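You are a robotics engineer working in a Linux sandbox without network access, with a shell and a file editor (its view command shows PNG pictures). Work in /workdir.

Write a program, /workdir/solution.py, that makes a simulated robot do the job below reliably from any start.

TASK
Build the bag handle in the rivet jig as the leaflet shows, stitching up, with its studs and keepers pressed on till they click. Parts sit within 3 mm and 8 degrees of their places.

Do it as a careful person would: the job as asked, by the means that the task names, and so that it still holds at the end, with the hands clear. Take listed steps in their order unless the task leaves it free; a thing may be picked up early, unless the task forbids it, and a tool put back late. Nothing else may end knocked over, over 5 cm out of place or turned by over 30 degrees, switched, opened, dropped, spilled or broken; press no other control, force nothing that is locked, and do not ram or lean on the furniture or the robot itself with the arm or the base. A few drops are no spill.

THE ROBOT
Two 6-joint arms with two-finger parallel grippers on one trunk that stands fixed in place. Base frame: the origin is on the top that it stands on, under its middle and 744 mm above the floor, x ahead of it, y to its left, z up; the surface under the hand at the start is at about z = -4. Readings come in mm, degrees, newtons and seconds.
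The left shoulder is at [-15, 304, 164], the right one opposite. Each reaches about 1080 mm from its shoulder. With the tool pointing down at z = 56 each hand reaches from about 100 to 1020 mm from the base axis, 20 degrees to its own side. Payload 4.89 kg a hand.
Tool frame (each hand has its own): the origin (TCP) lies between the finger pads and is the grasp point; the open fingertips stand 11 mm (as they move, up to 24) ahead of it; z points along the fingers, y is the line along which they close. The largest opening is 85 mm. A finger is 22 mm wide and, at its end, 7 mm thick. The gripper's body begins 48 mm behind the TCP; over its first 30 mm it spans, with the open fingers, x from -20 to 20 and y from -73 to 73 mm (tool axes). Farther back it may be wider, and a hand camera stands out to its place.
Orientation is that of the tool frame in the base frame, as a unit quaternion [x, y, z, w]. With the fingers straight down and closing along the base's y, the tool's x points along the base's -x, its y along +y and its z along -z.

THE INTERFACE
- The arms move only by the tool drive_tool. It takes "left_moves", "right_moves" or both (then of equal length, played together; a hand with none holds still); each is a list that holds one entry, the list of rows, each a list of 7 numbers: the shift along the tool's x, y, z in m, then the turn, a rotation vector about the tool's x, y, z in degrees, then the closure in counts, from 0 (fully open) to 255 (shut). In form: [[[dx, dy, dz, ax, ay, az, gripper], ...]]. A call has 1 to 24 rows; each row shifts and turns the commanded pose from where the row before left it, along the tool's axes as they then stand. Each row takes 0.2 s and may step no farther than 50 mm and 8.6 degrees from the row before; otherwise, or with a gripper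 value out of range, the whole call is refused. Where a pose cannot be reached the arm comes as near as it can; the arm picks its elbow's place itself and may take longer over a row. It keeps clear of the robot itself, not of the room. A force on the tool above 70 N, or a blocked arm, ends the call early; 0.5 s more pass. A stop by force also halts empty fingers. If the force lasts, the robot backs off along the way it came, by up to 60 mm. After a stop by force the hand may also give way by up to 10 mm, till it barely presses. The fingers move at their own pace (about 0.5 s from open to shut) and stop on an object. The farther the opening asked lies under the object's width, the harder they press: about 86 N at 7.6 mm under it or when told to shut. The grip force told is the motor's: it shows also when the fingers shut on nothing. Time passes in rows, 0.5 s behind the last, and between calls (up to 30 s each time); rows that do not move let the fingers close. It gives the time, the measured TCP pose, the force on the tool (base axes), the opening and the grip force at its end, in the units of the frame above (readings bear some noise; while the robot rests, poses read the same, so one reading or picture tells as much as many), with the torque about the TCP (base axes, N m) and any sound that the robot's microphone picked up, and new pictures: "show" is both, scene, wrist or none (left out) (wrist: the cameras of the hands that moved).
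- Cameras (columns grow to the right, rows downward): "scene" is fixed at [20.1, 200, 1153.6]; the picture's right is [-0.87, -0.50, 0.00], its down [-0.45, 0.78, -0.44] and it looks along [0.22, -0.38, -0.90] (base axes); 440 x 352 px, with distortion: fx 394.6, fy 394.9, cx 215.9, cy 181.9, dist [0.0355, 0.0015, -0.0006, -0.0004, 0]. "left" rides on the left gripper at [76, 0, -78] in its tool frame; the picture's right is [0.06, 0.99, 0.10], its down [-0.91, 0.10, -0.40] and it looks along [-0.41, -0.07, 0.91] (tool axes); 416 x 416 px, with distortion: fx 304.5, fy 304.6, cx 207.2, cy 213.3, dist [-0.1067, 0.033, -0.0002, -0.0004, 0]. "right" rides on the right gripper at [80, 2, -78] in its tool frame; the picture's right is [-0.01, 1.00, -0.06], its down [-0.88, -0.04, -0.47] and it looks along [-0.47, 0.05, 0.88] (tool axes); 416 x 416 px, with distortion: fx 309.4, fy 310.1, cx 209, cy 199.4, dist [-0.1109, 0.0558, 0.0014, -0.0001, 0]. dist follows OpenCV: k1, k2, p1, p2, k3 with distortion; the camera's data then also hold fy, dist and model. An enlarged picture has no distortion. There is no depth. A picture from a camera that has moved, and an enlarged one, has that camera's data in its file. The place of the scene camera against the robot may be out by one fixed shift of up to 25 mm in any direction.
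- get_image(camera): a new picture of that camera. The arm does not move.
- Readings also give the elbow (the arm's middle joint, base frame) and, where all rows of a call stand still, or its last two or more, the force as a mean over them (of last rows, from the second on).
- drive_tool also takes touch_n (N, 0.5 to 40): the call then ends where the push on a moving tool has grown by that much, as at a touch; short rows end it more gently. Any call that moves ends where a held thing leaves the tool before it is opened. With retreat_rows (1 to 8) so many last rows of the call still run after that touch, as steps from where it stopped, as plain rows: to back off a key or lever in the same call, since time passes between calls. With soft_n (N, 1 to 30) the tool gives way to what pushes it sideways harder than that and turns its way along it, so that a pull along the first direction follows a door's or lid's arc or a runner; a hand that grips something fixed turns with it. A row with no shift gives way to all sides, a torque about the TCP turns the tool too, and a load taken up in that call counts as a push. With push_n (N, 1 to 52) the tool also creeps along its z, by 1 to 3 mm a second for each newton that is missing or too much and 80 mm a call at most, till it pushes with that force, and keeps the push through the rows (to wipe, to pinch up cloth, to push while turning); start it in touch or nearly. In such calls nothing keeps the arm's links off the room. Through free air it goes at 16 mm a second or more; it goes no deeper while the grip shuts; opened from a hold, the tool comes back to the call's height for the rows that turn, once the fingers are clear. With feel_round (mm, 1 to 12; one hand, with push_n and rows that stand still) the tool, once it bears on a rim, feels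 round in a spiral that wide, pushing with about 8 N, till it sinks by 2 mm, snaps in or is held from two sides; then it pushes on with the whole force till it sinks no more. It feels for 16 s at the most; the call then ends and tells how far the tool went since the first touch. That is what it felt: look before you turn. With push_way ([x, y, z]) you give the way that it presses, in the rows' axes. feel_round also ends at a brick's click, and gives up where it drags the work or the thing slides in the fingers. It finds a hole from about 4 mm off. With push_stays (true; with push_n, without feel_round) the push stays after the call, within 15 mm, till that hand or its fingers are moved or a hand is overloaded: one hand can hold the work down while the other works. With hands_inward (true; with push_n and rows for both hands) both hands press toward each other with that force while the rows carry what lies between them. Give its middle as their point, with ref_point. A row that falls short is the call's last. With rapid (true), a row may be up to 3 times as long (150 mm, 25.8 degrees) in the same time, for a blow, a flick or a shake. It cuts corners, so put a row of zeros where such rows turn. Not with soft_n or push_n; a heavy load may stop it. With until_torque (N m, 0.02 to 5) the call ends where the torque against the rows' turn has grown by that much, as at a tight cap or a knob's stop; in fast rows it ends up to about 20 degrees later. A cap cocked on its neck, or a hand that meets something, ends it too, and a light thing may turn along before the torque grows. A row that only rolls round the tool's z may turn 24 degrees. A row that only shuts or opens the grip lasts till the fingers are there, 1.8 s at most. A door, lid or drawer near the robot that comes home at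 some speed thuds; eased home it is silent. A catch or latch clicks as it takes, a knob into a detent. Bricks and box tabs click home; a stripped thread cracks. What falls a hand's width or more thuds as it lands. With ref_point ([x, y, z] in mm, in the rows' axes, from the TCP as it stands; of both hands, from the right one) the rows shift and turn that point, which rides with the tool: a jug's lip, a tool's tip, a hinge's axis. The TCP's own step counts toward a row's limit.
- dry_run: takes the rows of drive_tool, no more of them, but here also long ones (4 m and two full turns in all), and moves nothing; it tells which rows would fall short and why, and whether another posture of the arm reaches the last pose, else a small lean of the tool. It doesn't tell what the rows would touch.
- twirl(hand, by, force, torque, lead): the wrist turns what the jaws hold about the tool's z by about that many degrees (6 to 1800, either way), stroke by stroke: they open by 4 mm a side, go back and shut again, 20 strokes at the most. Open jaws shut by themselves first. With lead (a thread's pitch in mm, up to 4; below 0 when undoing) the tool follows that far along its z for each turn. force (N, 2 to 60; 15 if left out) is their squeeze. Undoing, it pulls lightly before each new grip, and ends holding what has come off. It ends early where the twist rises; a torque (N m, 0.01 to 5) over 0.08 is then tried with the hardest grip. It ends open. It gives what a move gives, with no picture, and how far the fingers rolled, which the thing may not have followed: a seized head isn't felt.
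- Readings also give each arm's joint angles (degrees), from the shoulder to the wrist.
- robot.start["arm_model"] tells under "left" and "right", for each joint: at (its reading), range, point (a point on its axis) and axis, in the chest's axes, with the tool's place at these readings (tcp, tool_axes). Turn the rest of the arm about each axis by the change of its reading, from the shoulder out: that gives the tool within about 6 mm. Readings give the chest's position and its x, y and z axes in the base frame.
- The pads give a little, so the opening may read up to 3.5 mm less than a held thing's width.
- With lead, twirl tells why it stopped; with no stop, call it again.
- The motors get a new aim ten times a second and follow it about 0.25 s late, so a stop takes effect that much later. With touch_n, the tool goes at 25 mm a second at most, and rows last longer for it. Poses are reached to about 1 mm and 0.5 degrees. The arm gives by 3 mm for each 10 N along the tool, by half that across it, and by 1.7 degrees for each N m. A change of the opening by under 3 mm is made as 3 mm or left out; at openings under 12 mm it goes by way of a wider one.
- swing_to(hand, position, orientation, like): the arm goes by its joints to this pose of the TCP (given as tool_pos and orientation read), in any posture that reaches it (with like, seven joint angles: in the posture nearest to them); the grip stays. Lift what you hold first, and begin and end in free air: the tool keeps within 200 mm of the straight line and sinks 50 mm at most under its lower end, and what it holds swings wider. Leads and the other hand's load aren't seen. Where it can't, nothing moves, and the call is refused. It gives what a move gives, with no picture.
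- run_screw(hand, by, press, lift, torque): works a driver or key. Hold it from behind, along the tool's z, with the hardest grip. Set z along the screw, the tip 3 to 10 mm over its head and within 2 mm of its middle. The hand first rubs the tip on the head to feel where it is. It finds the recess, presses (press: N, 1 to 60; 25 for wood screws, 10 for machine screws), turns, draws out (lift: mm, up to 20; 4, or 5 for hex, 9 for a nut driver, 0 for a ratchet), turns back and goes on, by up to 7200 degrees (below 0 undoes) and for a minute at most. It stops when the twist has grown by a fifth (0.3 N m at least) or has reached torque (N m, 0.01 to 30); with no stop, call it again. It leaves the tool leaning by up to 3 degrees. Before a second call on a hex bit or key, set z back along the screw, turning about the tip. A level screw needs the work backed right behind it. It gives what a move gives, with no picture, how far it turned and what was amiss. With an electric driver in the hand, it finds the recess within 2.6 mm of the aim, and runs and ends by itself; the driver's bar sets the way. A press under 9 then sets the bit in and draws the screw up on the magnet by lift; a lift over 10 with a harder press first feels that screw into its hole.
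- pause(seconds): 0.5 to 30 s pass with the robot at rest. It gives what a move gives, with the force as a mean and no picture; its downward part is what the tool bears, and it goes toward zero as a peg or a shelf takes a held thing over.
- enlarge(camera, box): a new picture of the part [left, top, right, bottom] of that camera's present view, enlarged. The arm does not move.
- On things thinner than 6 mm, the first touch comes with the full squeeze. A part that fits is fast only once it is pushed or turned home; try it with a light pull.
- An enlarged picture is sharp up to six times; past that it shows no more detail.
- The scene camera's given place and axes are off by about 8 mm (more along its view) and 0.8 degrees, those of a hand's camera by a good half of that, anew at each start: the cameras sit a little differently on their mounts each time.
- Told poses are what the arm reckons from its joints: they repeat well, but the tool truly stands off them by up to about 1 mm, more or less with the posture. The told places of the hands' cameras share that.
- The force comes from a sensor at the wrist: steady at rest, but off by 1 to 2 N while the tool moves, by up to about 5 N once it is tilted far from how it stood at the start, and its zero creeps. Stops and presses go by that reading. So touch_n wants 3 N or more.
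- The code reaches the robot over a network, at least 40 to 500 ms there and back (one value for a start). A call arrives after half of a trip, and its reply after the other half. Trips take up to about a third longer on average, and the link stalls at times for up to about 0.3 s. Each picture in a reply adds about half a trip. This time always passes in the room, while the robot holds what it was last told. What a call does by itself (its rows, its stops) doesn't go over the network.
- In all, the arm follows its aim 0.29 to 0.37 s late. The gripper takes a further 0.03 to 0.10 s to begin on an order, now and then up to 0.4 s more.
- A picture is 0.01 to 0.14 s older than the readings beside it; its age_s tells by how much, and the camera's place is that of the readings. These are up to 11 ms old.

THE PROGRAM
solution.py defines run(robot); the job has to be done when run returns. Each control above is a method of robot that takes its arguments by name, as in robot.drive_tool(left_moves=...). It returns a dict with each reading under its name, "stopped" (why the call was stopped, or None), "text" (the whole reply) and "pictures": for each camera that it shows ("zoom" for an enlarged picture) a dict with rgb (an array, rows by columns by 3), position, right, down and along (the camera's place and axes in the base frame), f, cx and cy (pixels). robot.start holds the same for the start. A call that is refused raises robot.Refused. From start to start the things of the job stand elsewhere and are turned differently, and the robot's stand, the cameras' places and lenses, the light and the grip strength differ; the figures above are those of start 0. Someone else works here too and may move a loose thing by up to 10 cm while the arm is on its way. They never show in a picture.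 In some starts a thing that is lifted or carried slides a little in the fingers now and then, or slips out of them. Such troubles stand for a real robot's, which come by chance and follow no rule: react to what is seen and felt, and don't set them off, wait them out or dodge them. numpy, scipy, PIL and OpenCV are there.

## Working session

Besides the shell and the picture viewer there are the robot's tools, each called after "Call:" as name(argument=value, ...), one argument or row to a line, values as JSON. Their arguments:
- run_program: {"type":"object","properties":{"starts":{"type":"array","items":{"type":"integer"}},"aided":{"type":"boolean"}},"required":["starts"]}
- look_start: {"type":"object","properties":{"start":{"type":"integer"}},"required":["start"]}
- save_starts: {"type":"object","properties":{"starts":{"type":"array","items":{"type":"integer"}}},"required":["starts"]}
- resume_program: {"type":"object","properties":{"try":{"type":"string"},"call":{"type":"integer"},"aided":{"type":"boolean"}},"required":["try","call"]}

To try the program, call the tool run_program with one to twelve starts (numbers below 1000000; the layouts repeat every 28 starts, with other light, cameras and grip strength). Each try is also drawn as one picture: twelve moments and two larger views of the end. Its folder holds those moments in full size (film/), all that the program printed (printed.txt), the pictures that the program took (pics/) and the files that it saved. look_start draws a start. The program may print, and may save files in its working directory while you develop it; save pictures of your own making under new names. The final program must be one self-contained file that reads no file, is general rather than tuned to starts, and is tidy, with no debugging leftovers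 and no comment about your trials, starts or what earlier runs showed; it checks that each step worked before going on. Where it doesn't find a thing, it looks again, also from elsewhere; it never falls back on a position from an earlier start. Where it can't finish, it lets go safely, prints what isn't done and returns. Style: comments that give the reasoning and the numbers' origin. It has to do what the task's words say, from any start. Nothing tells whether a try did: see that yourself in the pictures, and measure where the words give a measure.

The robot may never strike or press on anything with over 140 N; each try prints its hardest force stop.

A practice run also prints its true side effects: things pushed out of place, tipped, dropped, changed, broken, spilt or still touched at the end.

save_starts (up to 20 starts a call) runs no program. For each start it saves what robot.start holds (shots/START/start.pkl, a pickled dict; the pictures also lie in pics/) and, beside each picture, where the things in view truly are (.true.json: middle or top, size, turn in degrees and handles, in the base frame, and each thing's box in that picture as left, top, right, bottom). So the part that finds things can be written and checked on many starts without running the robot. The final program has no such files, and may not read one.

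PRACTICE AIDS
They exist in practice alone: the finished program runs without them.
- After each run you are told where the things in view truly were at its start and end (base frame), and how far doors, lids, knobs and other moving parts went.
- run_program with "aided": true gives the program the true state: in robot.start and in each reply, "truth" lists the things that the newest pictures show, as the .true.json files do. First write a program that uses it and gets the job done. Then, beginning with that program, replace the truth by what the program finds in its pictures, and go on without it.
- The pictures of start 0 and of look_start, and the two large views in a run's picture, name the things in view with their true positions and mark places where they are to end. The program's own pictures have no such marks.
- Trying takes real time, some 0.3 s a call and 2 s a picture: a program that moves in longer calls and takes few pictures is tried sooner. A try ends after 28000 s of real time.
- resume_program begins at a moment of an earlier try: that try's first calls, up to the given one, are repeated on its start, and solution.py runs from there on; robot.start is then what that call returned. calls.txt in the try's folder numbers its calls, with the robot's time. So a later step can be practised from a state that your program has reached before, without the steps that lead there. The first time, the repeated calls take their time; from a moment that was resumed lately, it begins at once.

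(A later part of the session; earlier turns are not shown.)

View /workdir/out/m_scene0.png

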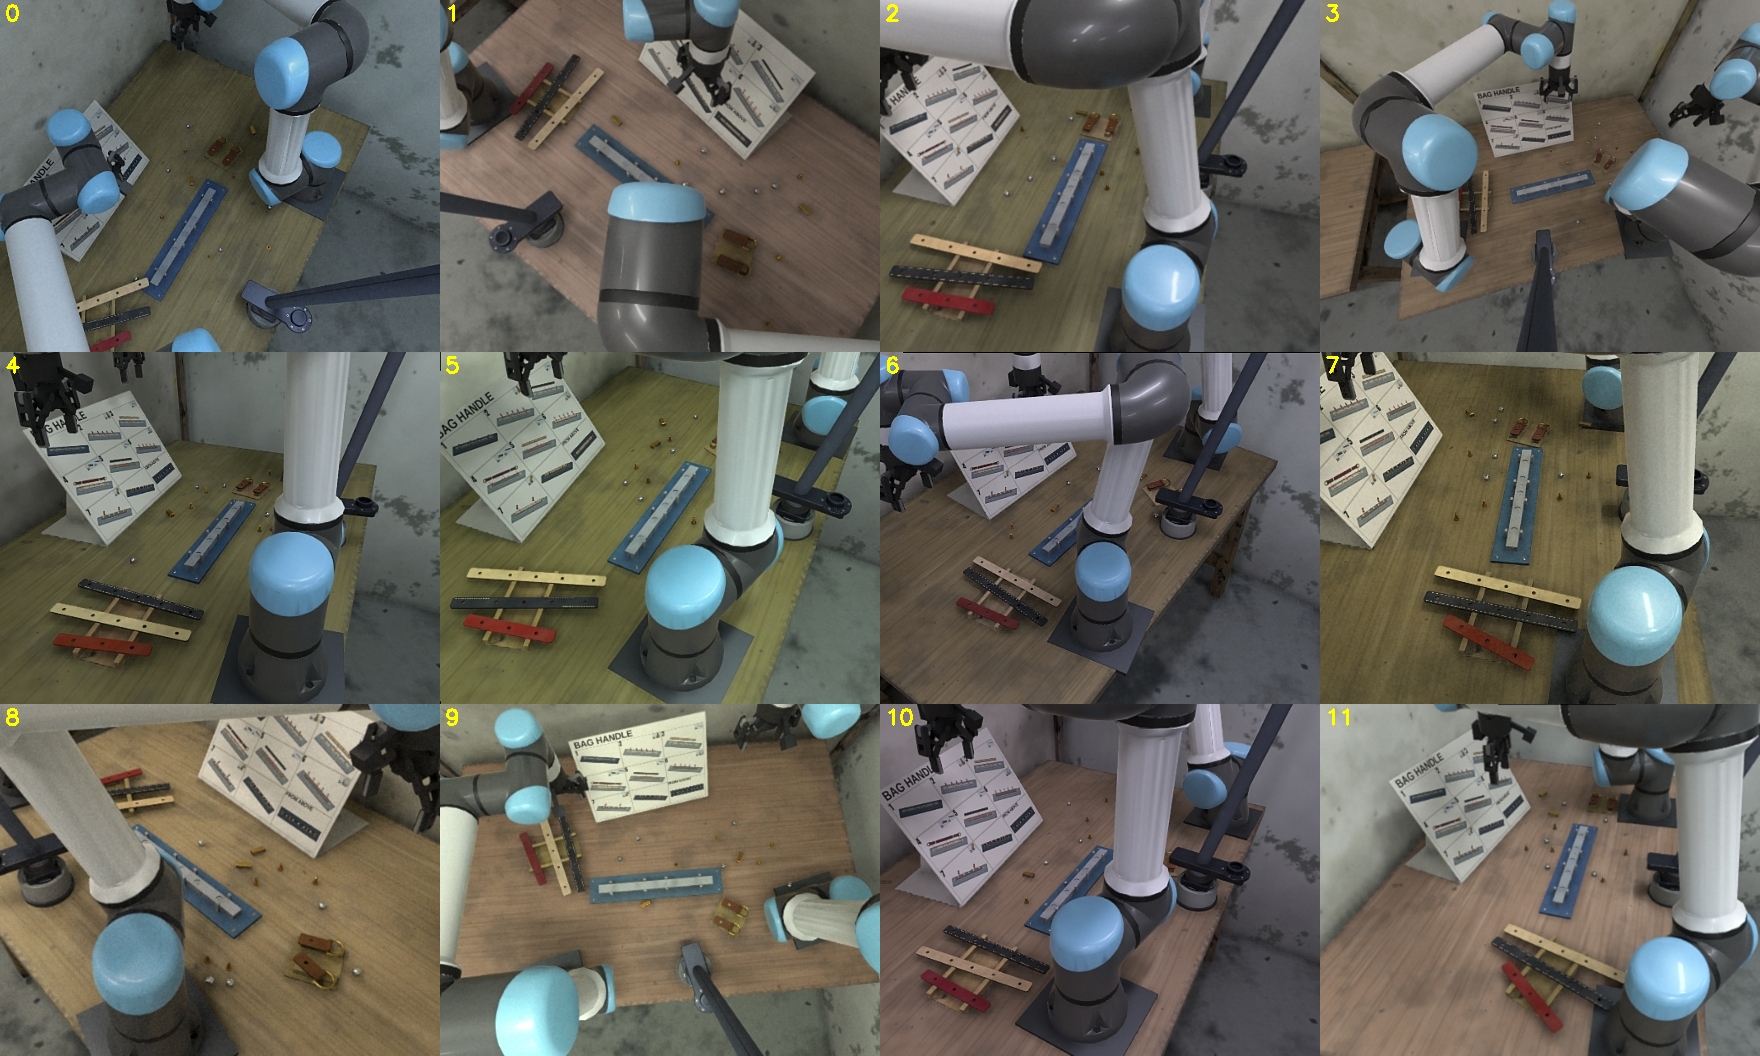

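View /workdir/out/m_left0.png

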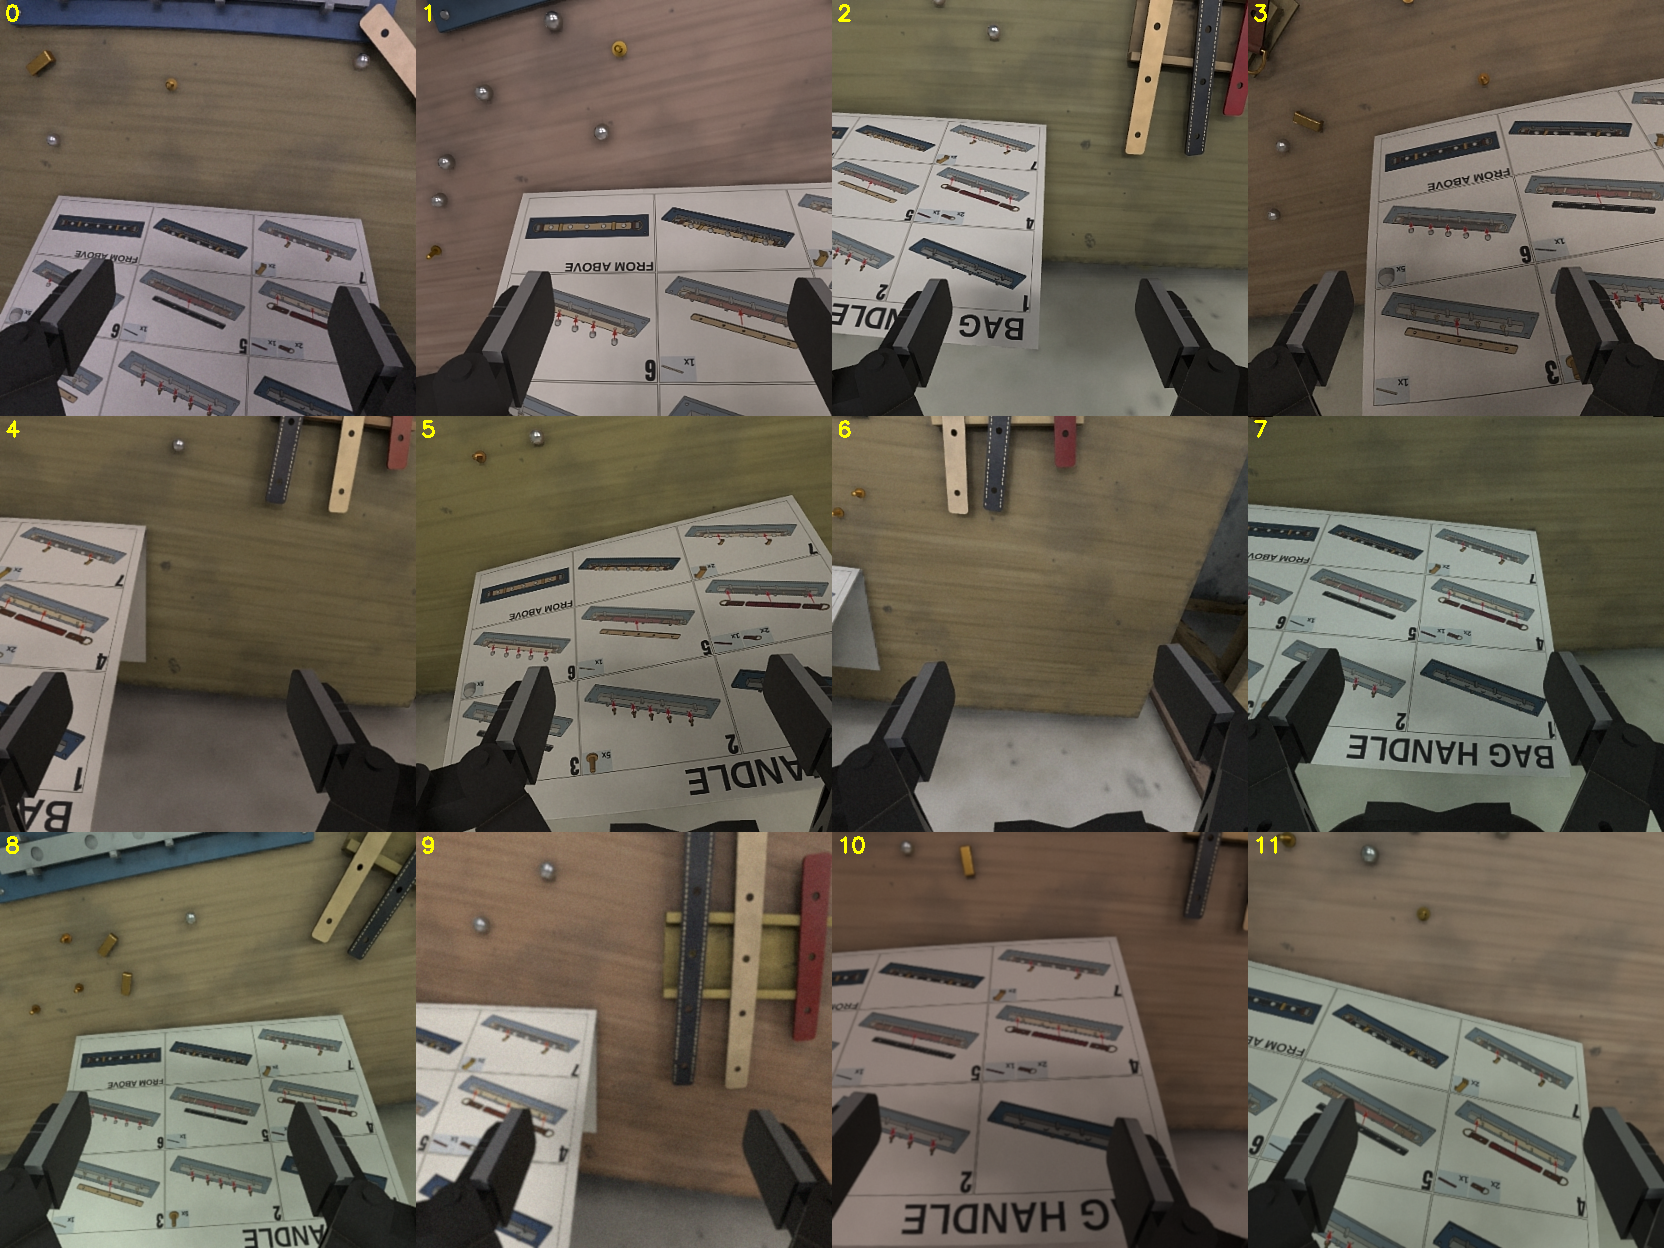

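View /workdir/out/m_scene1.png

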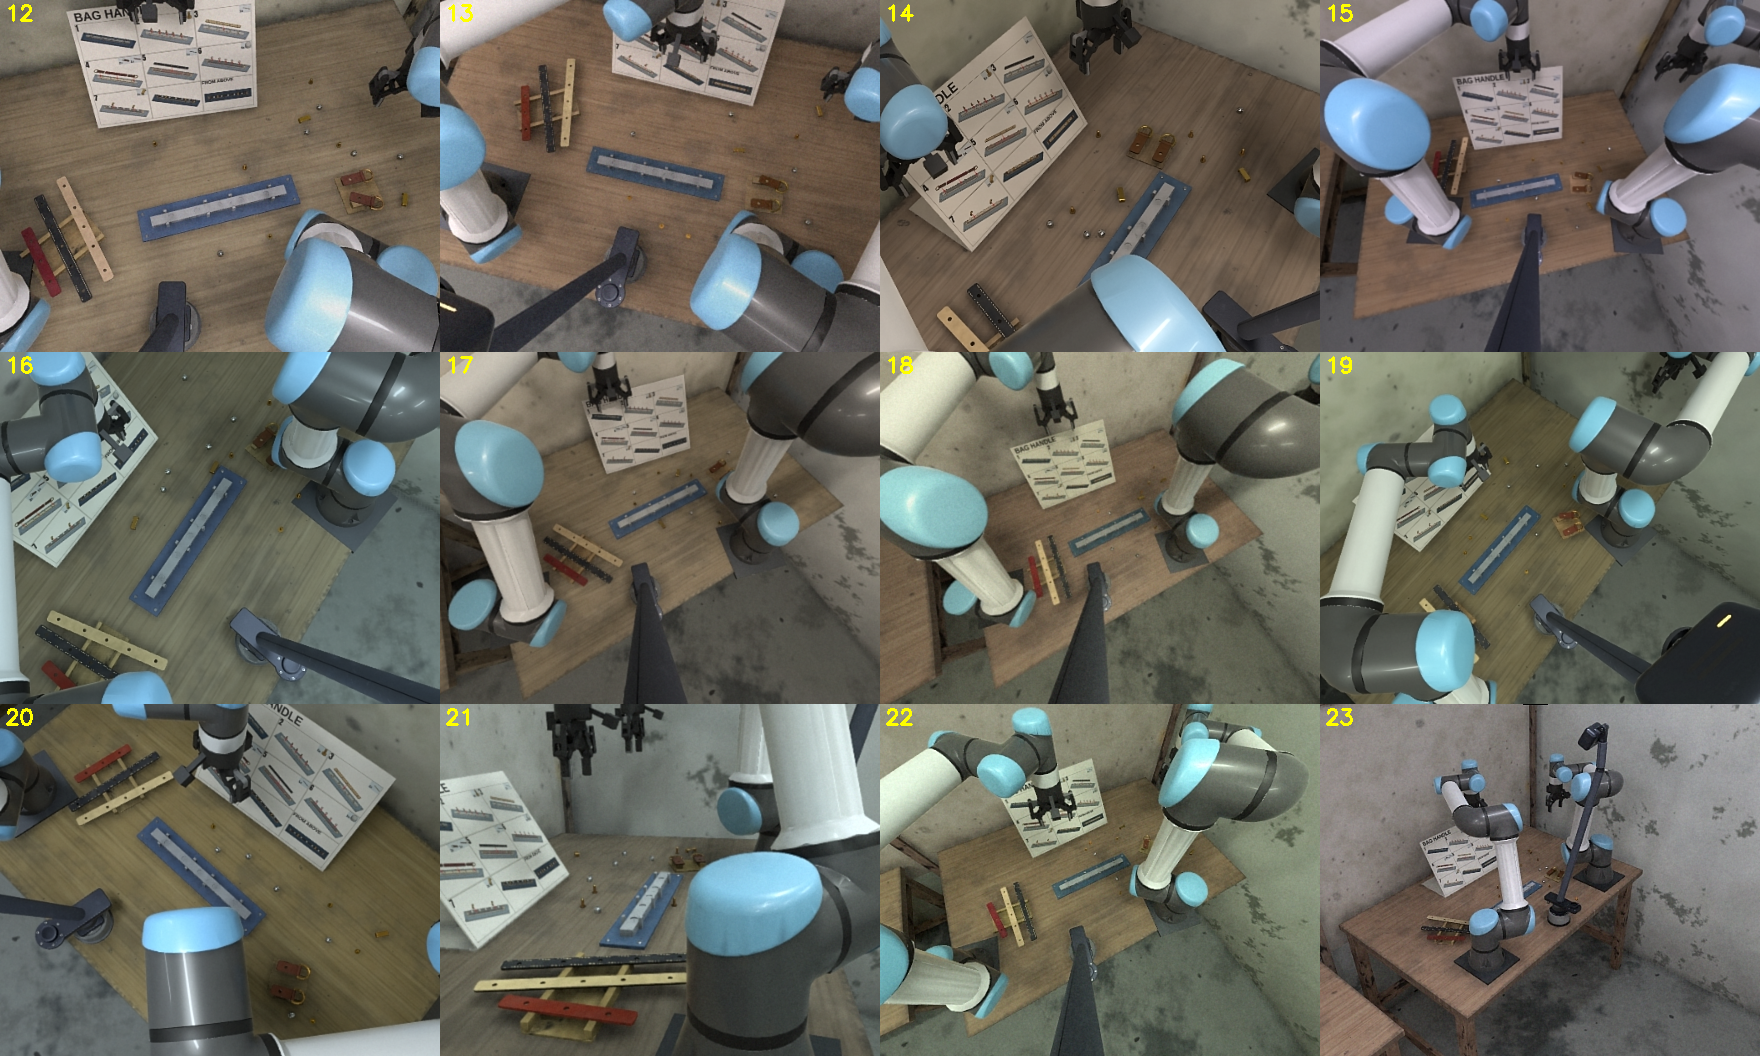

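View /workdir/out/m_left1.png

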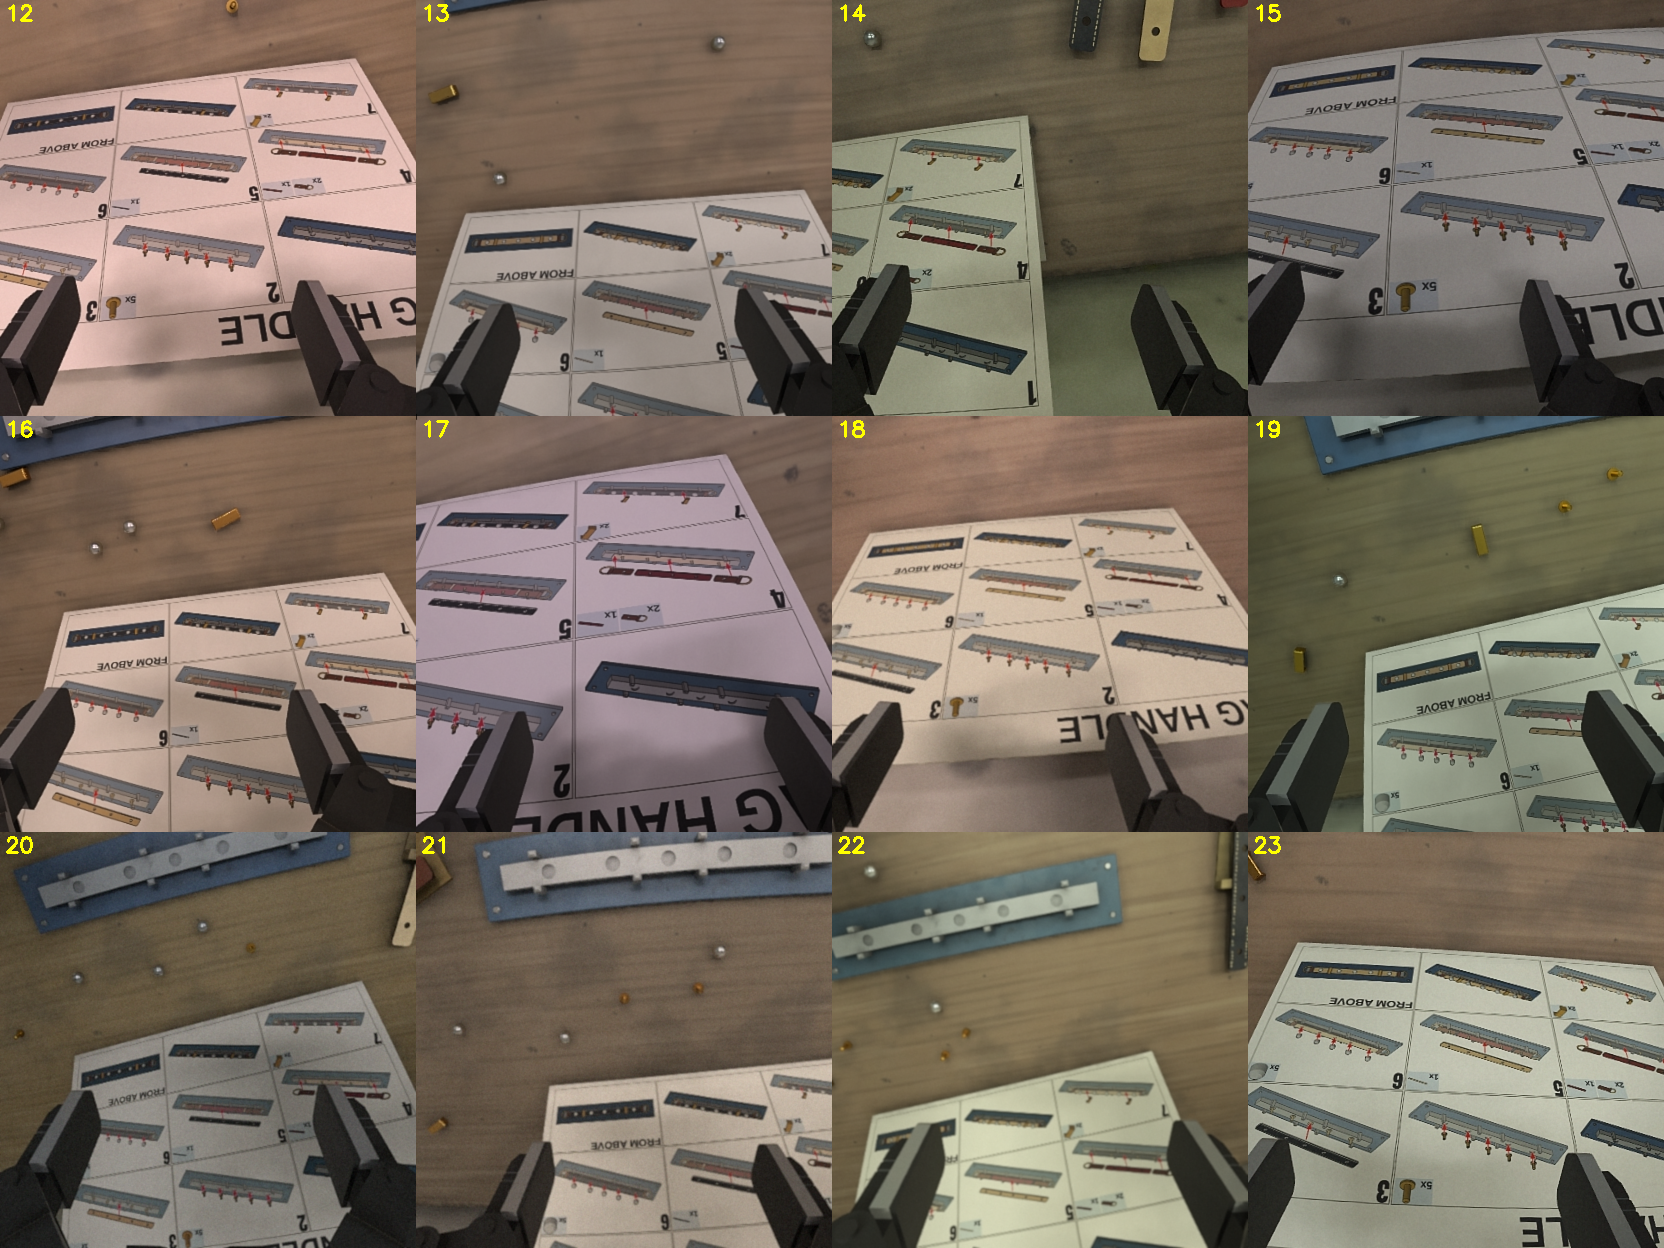

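```bash
cd /workdir; cat > dev/stats.py <<'E'
import pickle,numpy as np,json,collections
A=collections.defaultdict(list)
for s in range(28):
    t=json.load(open(f'shots/{s}/pics/000_scene.true.json'))['things']
    for x in t: A[x['name']].append(x['centre']+x['size']+[x['yaw'],x['tilt']]+x['foot_top_z'])
np.set_printoptions(linewidth=200,suppress=True)
for k,v in A.items():
    v=np.array(v); print(k,len(v)); print('  ',v.min(0)); print('  ',v.max(0))
print(np.array(A['leaflet']))
E
python3 dev/stats.py; python3 -c "import matplotlib; print(matplotlib.__version__)"; python3 -c "import sklearn"; python3 -c "import torch"; which gcc g++
```

```text
beige lining strip 28
   [ 118.  172.    9.  268.   23.    3. -177.    0.    7.   11.]
   [541. 463.  20. 314.  27.   4. 177.   0.  19.  22.]
red core strip 27
   [ 106.  259.    9.  166.   23.    3. -178.    0.    7.   11.]
   [537. 576.  20. 195.  27.   4. 178.   0.  19.  22.]
stitched black top strip 28
   [ 129.  155.    9.  268.   23.    3. -180.    0.    7.   11.]
   [541. 507.  20. 314.  27.   4. 180.   0.  19.  22.]
brown ring tab 53
   [  26. -497.   10.   78.   34.    9. -135.    0.    4.   15.]
   [456. -92.  19.  91.  40.  11. -22.   1.  14.  25.]
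brass rivet post 81
   [ 128. -551.    0.   12.   12.   18. -173.    0.  -10.    9.]
   [618. 249.  10.  14.  14.  21. 175.   0.   0.  20.]
brass keeper 48
   [  49. -537.   -4.   11.   30.   11. -165.    0.  -10.    2.]
   [653. 282.   6.  13.  35.  12. 163.   0.   0.  12.]
silver dome stud 102
   [  74. -612.   -3.   14.   14.   12. -180.    0.  -10.    3.]
   [664. 217.   6.  16.  16.  14. 180.   0.   0.  13.]
leaflet 19
   [ 543. -159.  115.  391.  179.  247. -105.    0.   -9.  239.]
   [655. 199. 143. 454. 208. 287. -75.   0.   0. 286.]
tab rest 6
   [ 206. -472.    0.   95.   95.   17. -111.    0.   -9.    9.]
   [ 386. -197.    8.   99.   99.   18.  -41.    0.   -1.   16.]
leather rest 4
   [319. 328.   0. 170.  87.  18. -94.   0.  -9.   9.]
   [487. 452.   9. 174.  90.  19. -90.   0.   0.  19.]
[[ 637.  -40.  119.  391.  179.  247.  -89.    0.   -4.  243.]
 [ 654.  -23.  125.  397.  182.  251.  -95.    0.   -1.  250.]
 [ 622.  -63.  143.  454.  208.  287.  -94.    0.    0.  286.]
 [ 636.  183.  131.  418.  192.  264.  -80.    0.   -1.  263.]
 [ 568.  -12.  131.  418.  192.  264. -102.    0.   -2.  263.]
 [ 630.  -35.  115.  393.  180.  249.  -93.    0.   -9.  239.]
 [ 609.  124.  132.  438.  201.  277.  -81.    0.   -6.  270.]
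 [ 613. -159.  135.  439.  201.  277. -103.    0.   -4.  274.]
 [ 614.  -11.  130.  424.  194.  268.  -90.    0.   -3.  264.]
 [ 552.  117.  134.  443.  203.  280.  -79.    0.   -6.  274.]
 [ 640. -148.  126.  406.  186.  257.  -84.    0.   -3.  254.]
 [ 581.   -1.  132.  427.  196.  270.  -81.    0.   -3.  266.]
 [ 626.   18.  128.  412.  189.  260.  -78.    0.   -2.  258.]
 [ 613.   -8.  135.  448.  205.  283.  -76.    0.   -6.  277.]
 [ 655.  -68.  141.  452.  207.  285.  -75.    0.   -2.  284.]
 [ 634.   25.  123.  417.  191.  264.  -90.    0.   -9.  255.]
 [ 583.  199.  140.  454.  208.  287.  -79.    0.   -3.  284.]
 [ 543.  -94.  135.  435.  200.  275.  -89.    0.   -2.  272.]
 [ 584.  -28.  136.  444.  203.  280. -105.    0.   -4.  276.]]Traceback (most recent call last):
  File "<string>", line 1, in <module>
    import matplotlib; print(matplotlib.__version__)
    ^^^^^^^^^^^^^^^^^
ModuleNotFoundError: No module named 'matplotlib'
Traceback (most recent call last):
  File "<string>", line 1, in <module>
    import sklearn
ModuleNotFoundError: No module named 'sklearn'
Traceback (most recent call last):
  File "<string>", line 1, in <module>
    import torch
ModuleNotFoundError: No module named 'torch'
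which: no gcc in (/usr/local/sbin:/usr/local/bin:/usr/sbin:/usr/bin:/sbin:/bin)
which: no g++ in (/usr/local/sbin:/usr/local/bin:/usr/sbin:/usr/bin:/sbin:/bin)
```

```bash
cd /workdir; cat > dev/lib0.py <<'E'
import numpy as np, cv2, pickle, json, time
from scipy.spatial.transform import Rotation as Rot
np.set_printoptions(precision=2, suppress=True, linewidth=200)
DOWN = np.diag([-1.0, 1.0, -1.0])
def Rz(d): return Rot.from_euler('z', d, degrees=True).as_matrix()
def Ry(d): return Rot.from_euler('y', d, degrees=True).as_matrix()
def Rx(d): return Rot.from_euler('x', d, degrees=True).as_matrix()
def ori(yaw=0, pitch=0): return Rz(yaw) @ Ry(-pitch) @ DOWN
class Arm:
    def __init__(s, robot, side):
        s.robot, s.side = robot, side
        s.grip = 0
        s.read(robot.start); s.cp, s.cR = s.p.copy(), s.R.copy()
    def read(s, r):
        s.r = r
        s.p = np.array(r[s.side+'_tool_pos'], float)
        s.R = Rot.from_quat(r[s.side+'_orientation']).as_matrix()
        s.f = np.array(r[s.side+'_contact_force']); s.w = r[s.side+'_width']
    def rows(s, p, R, step=45, turn=8, grip=None):
        p = np.array(p, float)
        rv = Rot.from_matrix(s.cR.T @ R).as_rotvec(degrees=True)
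        n = int(max(1, np.ceil(np.linalg.norm(p-s.cp)/step), np.ceil(np.linalg.norm(rv)/turn)))
        d = (p - s.cp)/n; out = []; Rc = s.cR
        if grip is not None: s.grip = grip
        for i in range(n):
            out.append([*map(float, Rc.T @ d/1000), *map(float, rv/n), s.grip])
            Rc = Rc @ Rot.from_rotvec(rv/n, degrees=True).as_matrix()
        s.cp, s.cR = p, R
        return out
    def go(s, p=None, R=None, step=45, turn=8, grip=None, hold=0, **kw):
        rows = s.rows(s.cp if p is None else p, s.cR if R is None else R, step, turn, grip)
        rows += [[0,0,0,0,0,0,s.grip]]*hold
        for i in range(0, len(rows), 24):
            r = s.robot.drive_tool(**{s.side+'_moves': [rows[i:i+24]]}, **kw)
            s.read(r)
            if r['stopped']: print('STOP', r['stopped']); break
        print(s.side, 't', r['t'], 'cmd', s.cp, 'err', s.p - s.cp, 'rot', Rot.from_matrix(s.R @ s.cR.T).as_rotvec(degrees=True), 'f', s.f, 'w', s.w, 'gf', r[s.side+'_grip_force'])
        return r
def project(c, P):
    P = np.atleast_2d(P) - c['position']
    x, y, z = P @ c['right'], P @ c['down'], P @ c['along']
    x, y = x/z, y/z
    if c.get('dist') is not None:
        k1,k2,p1,p2,k3 = c['dist']; r2 = x*x+y*y; g = 1+k1*r2+k2*r2*r2
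        x, y = x*g+2*p1*x*y+p2*(r2+2*x*x), y*g+p1*(r2+2*y*y)+2*p2*x*y
    return np.stack([c['cx']+c['f']*x, c['cy']+c.get('fy', c['f'])*y], 1)
def zoom(robot, side, cam, P, half):
    u, v = project(cam, P)[0]
    u = np.clip(u, half, 416-half); v = np.clip(v, half, 416-half)
    return robot.enlarge(camera=side, box=[int(u-half), int(v-half), int(u+half), int(v+half)])
E
cat dev/lib0.py > solution.py; cat >> solution.py <<'E'
def run(robot):
    print(dir(robot))
    L = Arm(robot, 'left')
    L.go([420, -40, 340], ori(0, 30))
    r = robot.get_image(camera='left'); print(r['text']); print(r.keys())
    cam = r['pictures']['left']
    for b in ([40,60,210,230],[200,60,370,230],[40,190,210,360],[200,190,370,360]):
        r = robot.enlarge(camera='left', box=b)
    print(r['text']); print({k:(v if k!='rgb' else v.shape) for k,v in r['pictures']['zoom'].items()})
    r = L.go([330, -80, 250], ori(0, -24), show='wrist'); print(r['text']); print(r['truth'])
    r = L.go([320, -80, 120], ori(0, -24), show='wrist')
    r = L.go([290, -80, 70], ori(0, 0), show='wrist')
    r = L.go([290, -180, 70], ori(0, 0), show='wrist')
    r = L.go([290, -100, 70], ori(-90, 25), show='wrist')
    for P,yaw in (([407,-88,5],-20),([390,-241,2],-57+90),([390,-241,2],-57),([478,-237,2],-30),([379,-392,15],-10)):
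        R = ori(yaw, 40)
        P = np.array(P, float)
        p = P - R @ np.array([15, 0, 70])
        L.go([L.cp[0], L.cp[1], 120]); L.go([p[0], p[1], 120], R)
        r = L.go(p, R, show='wrist')
        zoom(robot, 'left', r['pictures']['left'], P, 45 if P[2]<10 else 100)
    L.go([L.cp[0], L.cp[1], 120])
    r = L.go([400, -385, 80], ori(0, -24), show='wrist')
    L.go([L.cp[0], L.cp[1], 220])
    r = L.go([430, 260, 200], ori(0, -24), show='both')
E
```

```text
(no output)
```

Call:
run_program(
  starts=[0],
  aided=true,
)

```text
start 0: the program ran to its end; ended at 41 s after 35 calls; force stops 0; side effects: none; picture: runs/004_start0/film.png
truly, at the start (base frame, mm): beige lining strip middle [420.0, 214.0, 17.0], turned 50.0 degrees; red core strip middle [346.0, 316.0, 17.0], turned -127.0 degrees; stitched black top strip middle [384.0, 266.0, 17.0], turned -137.0 degrees; brown ring tab middle [317.0, -383.0, 15.0], turned -98.0 degrees; brown ring tab middle [379.0, -392.0, 15.0], turned -98.0 degrees; brass rivet post middle [468.0, -329.0, 5.0], turned -49.0 degrees; brass rivet post middle [407.0, -88.0, 5.0], turned -83.0 degrees; brass keeper middle [390.0, -241.0, 2.0], turned -147.0 degrees; brass keeper middle [304.0, -513.0, 2.0], turned -131.0 degrees; silver dome stud middle [195.0, -86.0, 2.0], turned -107.0 degrees; silver dome stud middle [367.0, 110.0, 2.0], turned -179.0 degrees; silver dome stud middle [126.0, -282.0, 2.0], turned 79.0 degrees; silver dome stud middle [512.0, -419.0, 2.0], turned 68.0 degrees; silver dome stud middle [478.0, -237.0, 2.0], turned 97.0 degrees; leaflet middle [637.0, -40.0, 119.0], turned -89.0 degrees; tab rest middle [348.0, -385.0, 4.0], turned -98.0 degrees
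truly, at the end (base frame, mm): beige lining strip middle [420.0, 214.0, 17.0], turned 50.0 degrees; stitched black top strip middle [384.0, 266.0, 17.0], turned -137.0 degrees; brown ring tab middle [317.0, -383.0, 15.0], turned -98.0 degrees; brown ring tab middle [379.0, -392.0, 15.0], turned -98.0 degrees; brass rivet post middle [468.0, -329.0, 5.0], turned -49.0 degrees; brass keeper middle [390.0, -241.0, 2.0], turned -147.0 degrees; brass keeper middle [304.0, -513.0, 2.0], turned -131.0 degrees; silver dome stud middle [195.0, -86.0, 2.0], turned -107.0 degrees; silver dome stud middle [367.0, 110.0, 2.0], turned -179.0 degrees; silver dome stud middle [126.0, -282.0, 2.0], turned 79.0 degrees; silver dome stud middle [512.0, -419.0, 2.0], turned 68.0 degrees; silver dome stud middle [478.0, -237.0, 2.0], turned 97.0 degrees; leather rest middle [382.0, 266.0, 5.0], turned -55.0 degrees; leaflet middle [637.0, -40.0, 119.0], turned -89.0 degrees; tab rest middle [348.0, -385.0, 4.0], turned -98.0 degrees
-0.23] f [0.  0.4 0. ] w 85.0 gf 0.0
left t 11.1 cmd [ 290. -100.   70.] err [-0.1  0.3  0.6] rot [-0.16 -0.19 -0.12] f [-0.7 -1.2 -0.6] w 85.0 gf 0.1
left t 12.2 cmd [ 290. -100.  120.] err [-0.2  0.5  0.5] rot [ 0.09  0.06 -0.1 ] f [-0.7 -0.8 -0.9] w 85.0 gf 0.1
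left t 14.7 cmd [375.52 -76.54 120.  ] err [ 0.08 -0.06  1.  ] rot [-0.13 -0.12  0.1 ] f [ 0.1 -0.4 -1. ] w 85.0 gf 0.0
left t 15.8 cmd [375.52 -76.54  68.26] err [-0.32  0.64  0.44] rot [-0.03 -0.14  0.14] f [ 0.  -0.4 -0.3] w 85.0 gf 0.0
left t 17.0 cmd [375.52 -76.54 120.  ] err [-0.02  0.14  0.4 ] rot [-0.03 -0.14  0.14] f [ 0.1 -0.6 -1.3] w 85.0 gf 0.0
left t 18.6 cmd [ 361.9  -259.25  120.  ] err [ 4.3  64.35  0.  ] rot [  0.14  -0.05 -18.89] f [ 1.3  0.8 -0.1] w 85.0 gf 0.0
left t 19.7 cmd [ 361.9  -259.25   65.26] err [ 4.6  64.55 28.94] rot [  0.03  -0.08 -18.57] f [1.2 0.1 0.2] w 85.0 gf 0.2
left t 20.9 cmd [ 361.9  -259.25  120.  ] err [ 4.4  64.45 14.  ] rot [ -0.07  -0.11 -18.61] f [ 0.6 -0.1 -0.9] w 85.0 gf 0.0
left t 23.9 cmd [ 371.75 -212.9   120.  ] err [18.25 58.6  14.6 ] rot [ -0.12  -0.29 -18.47] f [-1.7 -1.3 -1.3] w 85.0 gf 0.0
left t 25.0 cmd [ 371.75 -212.9    65.26] err [18.15 58.9  13.64] rot [  0.11  -0.17 -18.57] f [-0.5 -1.4 -1. ] w 85.0 gf 0.1
left t 26.2 cmd [ 371.75 -212.9   120.  ] err [18.45 58.8  14.4 ] rot [  0.09  -0.12 -18.42] f [-0.9 -1.8 -1.9] w 85.0 gf 0.1
left t 27.6 cmd [ 448.98 -220.25  120.  ] err [11.62 34.15 14.4 ] rot [  0.25   0.11 -18.94] f [-1.1 -0.5 -1.2] w 85.0 gf 0.1
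left t 28.7 cmd [ 448.98 -220.25   65.26] err [12.32 34.35 14.24] rot [  0.21  -0.03 -18.97] f [-0.8 -1.  -0.6] w 85.0 gf 0.1
left t 29.9 cmd [ 448.98 -220.25  120.  ] err [12.12 34.35 13.6 ] rot [  0.32  -0.02 -18.89] f [-0.4 -1.  -1.4] w 85.0 gf 0.0
left t 31.5 cmd [ 346.   -386.18  120.  ] err [-23.7   85.88  13.3 ] rot [  0.49  -0.03 -20.18] f [ 0.1 -0.1 -0.9] w 85.0 gf 0.2
left t 32.4 cmd [ 346.   -386.18   78.26] err [-23.2   86.08  55.34] rot [  0.41  -0.13 -20.31] f [ 0.  -0.6 -1. ] w 85.0 gf 0.1
left t 33.4 cmd [ 346.   -386.18  120.  ] err [-22.9   86.18  55.4 ] rot [  0.42  -0.02 -20.32] f [-0.1 -0.6 -1.1] w 85.0 gf 0.0
left t 35.8 cmd [ 400. -385.   80.] err [-26.6  67.1  56.1] rot [ -0.09  -0.3  -20.36] f [ 0.2 -0.4 -0.1] w 85.0 gf 0.1
left t 37.1 cmd [ 400. -385.  220.] err [-27.   68.5 -26.6] rot [ -0.2   -0.42 -20.34] f [ 0.6 -1.   0.1] w 85.0 gf 0.1
left t 41.0 cmd [430. 260. 200.] err [195.   18.4 -27.9] rot [  0.03  -0.19 -20.38] f [ 0.5 -0.7 -0.1] w 85.0 gf 0.1
```

```bash
cd /workdir/runs/004_start0; ls . pics; cut -c1-900 printed.txt | head -70; head -c 1500 calls.txt
```

```text
.:
calls.txt
film
film.png
pics
printed.txt
solution.py

pics:
000_left.json
000_left.png
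000_right.json
000_right.png
000_scene.json
000_scene.png
002_left.json
002_left.png
003_zoom.json
003_zoom.png
004_zoom.json
004_zoom.png
005_zoom.json
005_zoom.png
006_zoom.json
006_zoom.png
007_left.json
007_left.png
008_left.json
008_left.png
010_left.json
010_left.png
011_left.json
011_left.png
012_left.json
012_left.png
016_left.json
016_left.png
017_zoom.json
017_zoom.png
021_left.json
021_left.png
022_zoom.json
022_zoom.png
026_left.json
026_left.png
027_zoom.json
027_zoom.png
030_left.json
030_left.png
031_zoom.json
031_zoom.png
035_left.json
035_left.png
036_zoom.json
036_zoom.png
038_left.json
038_left.png
041_left.json
041_left.png
041_scene.json
041_scene.png
['Refused', '__class__', '__copy__', '__deepcopy__', '__delattr__', '__dict__', '__dir__', '__doc__', '__eq__', '__firstlineno__', '__format__', '__ge__', '__getattr__', '__getattribute__', '__getstate__', '__gt__', '__hash__', '__init__', '__init_subclass__', '__le__', '__lt__', '__module__', '__ne__', '__new__', '__reduce__', '__reduce_ex__', '__repr__', '__setattr__', '__sizeof__', '__static_attributes__', '__str__', '__subclasshook__', '__weakref__', '_answer', '_n', 'start']
left t 1.5 cmd [420. -40. 340.] err [-0.8 -0.2  0.6] rot [ 0.   -0.16  0.  ] f [ 1.1  0.  -0.4] w 85.0 gf 0.1
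taken
dict_keys(['stopped', 'text', 'taken', 'truth', 'pictures'])
2.32 times; it has an f, cx and cy of its own
{'position': array([315.2, -41.4, 369.5]), 'right': array([-0.  ,  0.99, -0.12]), 'down': array([0.59, 0.1 , 0.8 ]), 'along': array([ 0.81, -0.07, -0.58]), 'f': 707.7, 'cx': 16.9, 'cy': 56.1, 'age_s': 0.035, 'rgb': (416, 416, 3)}
left t 3.9 cmd [330. -80. 250.] err [0.1 0.1 1.1] rot [-0.14 -0.35 -0.09] f [ 0.3 -0.1  0. ] w 85.0 gf 0.0
t: 3.9
left_tool_pos: [330.1, -79.9, 251.1]
left_orientation: [0.001, 0.979, -0.001, -0.205]
left_contact_force: [0.3, -0.1, 0.0]
left_ft_torque: [0.02, 0.07, 0.01]
left_width: 85.0
left_grip_force: 0.0
left_joint angles: [41.2, 17.0, 0.0, 82.8, 81.6, 74.6, 38.6]
left_elbow: [148.9, 333.0, 571.0]
right_tool_pos: [570.6, -558.1, 261.9]
right_orientation: [0.0, 1.0, -0.001, 0.0]
right_contact_force: [0.1, 0.0, 0.2]
right_ft_torque: [0.0, 0.01, 0.0]
right_width: 85.0
right_grip_force: 0.1
right_joint angles: [-29.8, 3.9, 0.0, 98.5, 102.5, 90.0, -29.8]
right_elbow: [88.0, -427.8, 588.2]
left joints allow a turn about the tool's z of: [210.0, -130.0]
chest position: [-0.2, -0.1, 163.9]
chest axes: [[1.0, 0.0, 0.0], [0.0, 1.0, 0.0], [0.0, 0.0, 1.0]]
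[{'name': 'beige lining strip', 'centre': [420.0, 214.0, 17.0], 'size': [293.0, 25.0, 4.0], 'yaw': 50.0, 'tilt': 0, 'foot_top_z': [15.0, 18.0]}, {'name': 'red core strip', 'centre': [346.0, 316.0, 17.0], 'size': [182.0, 25.0, 4.0], 'yaw': -127.0, 'tilt': 0, 'foot_top_z': [15.0, 18.0]}, {'name': 'stitched black top strip', 'centre': [384.0, 266.0, 17.0], 'size': [293.0, 25.0, 4.0], 'yaw': -137.0, 'tilt': 0, 'foot_top_z': [15.0, 18.0]}, {'name': 'brown ring tab', 'centre': [317.0, -383.0, 15.0], 'size': [85.0, 37.0, 10.0], 'yaw': -98.0, 'tilt': 0, 'foot_top_z': [10.0, 20.0]}, {'name': 'brown ring tab', 'centre': [379.0, -392.0, 15.0], 'size': [85.0, 37.0, 10.0], 'yaw': -98.0, 'tilt': 0, 'foot_top_z': [10.0, 20.0]}, {'name': 'brass rivet post', 'centre': [468.0, -329.0, 5.0], 'size': [13.0, 13.0, 19.0], 'yaw': -49.0, 'tilt': 0, 'foot_top_z': [-4.0, 15.0]}, {'name': 'brass rivet post', 'cent
left t 5.2 cmd [320. -80. 120.] err [-0.1 -0.1  0.8] rot [-0.05  0.01 -0.22] f [ 0.5 -0.3  0.4] w 85.0 gf 0.1
left t 6.7 cmd [290. -80.  70.] err [-0.1 -0.2  0.8] rot [-0.11  0.   -0.11] f [0.2 0.1 0.3] w 85.0 gf 0.1
left t 8.0 cmd [ 290. -180.   70.] err [-0.3 -0.3  0.4] rot [ 0.11  0.11 -0.23] f [0.  0.4 0. ] w 85.0 gf 0.0
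left t 11.1 cmd [ 290. -100.   70.] err [-0.1  0.3  0.6] rot [-0.16 -0.19 -0.12] f [-0.7 -1.2 -0.6] w 85.0 gf 0.1
left t 12.2 cmd [ 290. -100.  120.] err [-0.2  0.5  0.5] rot [ 0.09  0.06 -0.1 ] f [-0.7 -0.8 -0.9] w 85.0 gf 0.1
left t 14.7 cmd [375.52 -76.54 120.  ] err [ 0.08 -0.06  1.  ] rot [-0.13 -0.12  0.1 ] f [ 0.1 -0.4 -1. ] w 85.0 gf 0.0
left t 15.8 cmd [375.52 -76.54  68.26] err [-0.32  0.64  0.44] rot [-0.03 -0.14  0.14] f [ 0.  -0.4 -0.3] w 85.0 gf 0.0
left t 17.0 cmd [375.52 -76.54 120.  ] err [-0.02  0.14  0.4 ] rot [-0.03 -0.14  0.14] f [ 0.1 -0.6 -1.3] w 85.0 gf 0.0
left t 18.6 cmd [ 361.9  -259.25  120.  ] err [ 4.3  64.35  0.  ] rot [  0.14  -0.05 -18.89] f [ 1.3  0.8 -0.1] w 85.0 gf 0.0
left t 19.7 cmd [ 361.9  -259.25   65.26] err [ 4.6  64.55 28.94] rot [  0.03  -0.08 -18.57] f [1.2 0.1 0.2] w 85.0 gf 0.2
left t 20.9 cmd [ 361.9  -259.25  120.  ] err [ 4.4  64.45 14.  ] rot [ -0.07  -0.11 -18.61] f [ 0.6 -0.1 -0.9] w 85.0 gf 0.0
left t 23.9 cmd [ 371.75 -212.9   120.  ] err [18.25 58.6  14.6 ] rot [ -0.12  -0.29 -18.47] f [-1.7 -1.3 -1.3] w 85.0 gf 0.0
left t 25.0 cmd [ 371.75 -212.9    65.26] err [18.15 58.9  13.64] rot [  0.11  -0.17 -18.57] f [-0.5 -1.4 -1. ] w 85.0 gf 0.1
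left t 26.2 cmd [ 371.75 -212.9   120.  ] err [18.45 58.8  14.4 ] rot [  0.09  -0.12 -18.42] f [-0.9 -1.8 -1.9] w 85.0 gf 0.1
left t 27.6 cmd [ 448.98 -220.25  120.  ] err [11.62 34.15 14.4 ] rot [  0.25   0.11 -18.94] f [-1.1 -0.5 -1.2] w 85.0 gf 0.1
left t 28.7 cmd [ 448.98 -220.25   65.26] err [12.32 34.35 14.24] rot [  0.21  -0.03 -18.97] f [-0.8 -1.  -0.6] w 85.0 gf 0.1
left t 29.9 cmd [ 448.98 -220.25  120.  ] err [12.12 34.35 13.6 ] rot [  0.32  -0.02 -18.89] f [-0.4 -1.  -1.4] w 85.0 gf 0.0
left t 31.5 cmd [ 346.   -386.18  120.  ] err [-23.7   85.88  13.3 ] rot [  0.49  -0.03 -20.18] f [ 0.1 -0.1 -0.9] w 85.0 gf 0.2
left t 32.4 cmd [ 346.   -386.18   78.26] err [-23.2   86.08  55.34] rot [  0.41  -0.13 -20.31] f [ 0.  -0.6 -1. ] w 85.0 gf 0.1
left t 33.4 cmd [ 346.   -386.18  120.  ] err [-22.9   86.18  55.4 ] rot [  0.42  -0.02 -20.32] f [-0.1 -0.6 -1.1] w 85.0 gf 0.0
left t 35.8 cmd [ 400. -385.   80.] err [-26.6  67.1  56.1] rot [ -0.09  -0.3  -20.36] f [ 0.2 -0.4 -0.1] w 85.0 gf 0.1
left t 37.1 cmd [ 400. -385.  220.] err [-27.   68.5 -26.6] rot [ -0.2   -0.42 -20.34] f [ 0.6 -1.   0.1] w 85.0 gf 0.1
left t 41.0 cmd [430. 260. 200.] err [195.   18.4 -27.9] rot [  0.03  -0.19 -20.38] f [ 0.5 -0.7 -0.1] w 85.0 gf 0.1
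1 1.5 s drive_tool
2 1.5 s get_image
3 1.6 s enlarge
4 1.7 s enlarge
5 1.8 s enlarge
6 1.8 s enlarge
7 3.9 s drive_tool
8 5.2 s drive_tool
9 6.7 s drive_tool
10 8.0 s drive_tool
11 11.1 s drive_tool
12 12.2 s drive_tool
13 14.7 s drive_tool
14 15.8 s drive_tool
15 15.9 s enlarge
16 17.0 s drive_tool
17 18.6 s drive_tool
18 19.7 s drive_tool
19 19.8 s enlarge
20 20.9 s drive_tool
21 23.9 s drive_tool
22 25.0 s drive_tool
23 25.1 s enlarge
24 26.2 s drive_tool
25 27.6 s drive_tool
26 28.7 s drive_tool
27 28.8 s enlarge
28 29.9 s drive_tool
29 31.5 s drive_tool
30 32.4 s drive_tool
31 32.5 s enlarge
32 33.4 s drive_tool
33 35.8 s drive_tool
34 37.1 s drive_tool
35 41.0 s drive_tool
```

View /workdir/runs/004_start0/film.png

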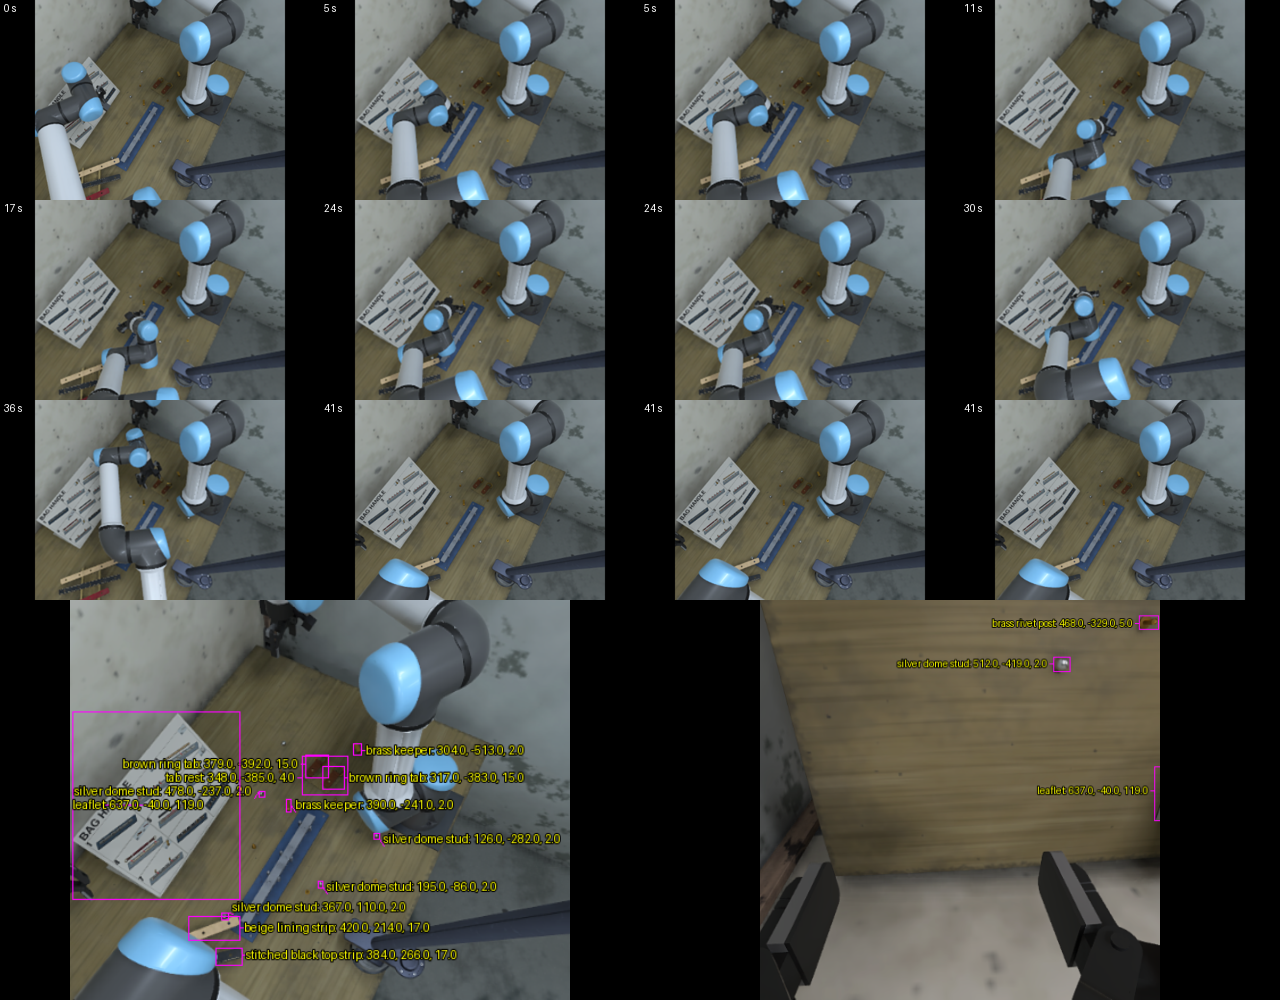

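```bash
cd /workdir; cat > dev/tile.py <<'E'
import sys,cv2,numpy as np,glob,os
# tile.py out cols rot scale files...
out,cols,rot,sc=sys.argv[1],int(sys.argv[2]),int(sys.argv[3]),float(sys.argv[4])
ims=[]
for f in sys.argv[5:]:
    im=cv2.imread(f)
    if rot: im=im[::-1,::-1].copy()
    im=cv2.resize(im,(int(416*sc),int(416*sc)),interpolation=cv2.INTER_CUBIC if sc>1 else cv2.INTER_AREA)
    cv2.putText(im,os.path.basename(f)[:-4],(3,14),0,0.45,(0,255,255),1); ims.append(im)
while len(ims)%cols: ims.append(ims[0]*0)
cv2.imwrite(out,np.vstack([np.hstack(ims[i:i+cols]) for i in range(0,len(ims),cols)]))
E
P=runs/004_start0/pics; python3 dev/tile.py out/a.png 2 1 1.7 $P/006_zoom.png $P/005_zoom.png $P/004_zoom.png $P/003_zoom.png;  python3 dev/tile.py out/b.png 4 1 1 $P/0{02,07,08,10,11,12,16,38}_left.png $P/0{17,22,27,31}_zoom.png
```

```text
(no output)
```

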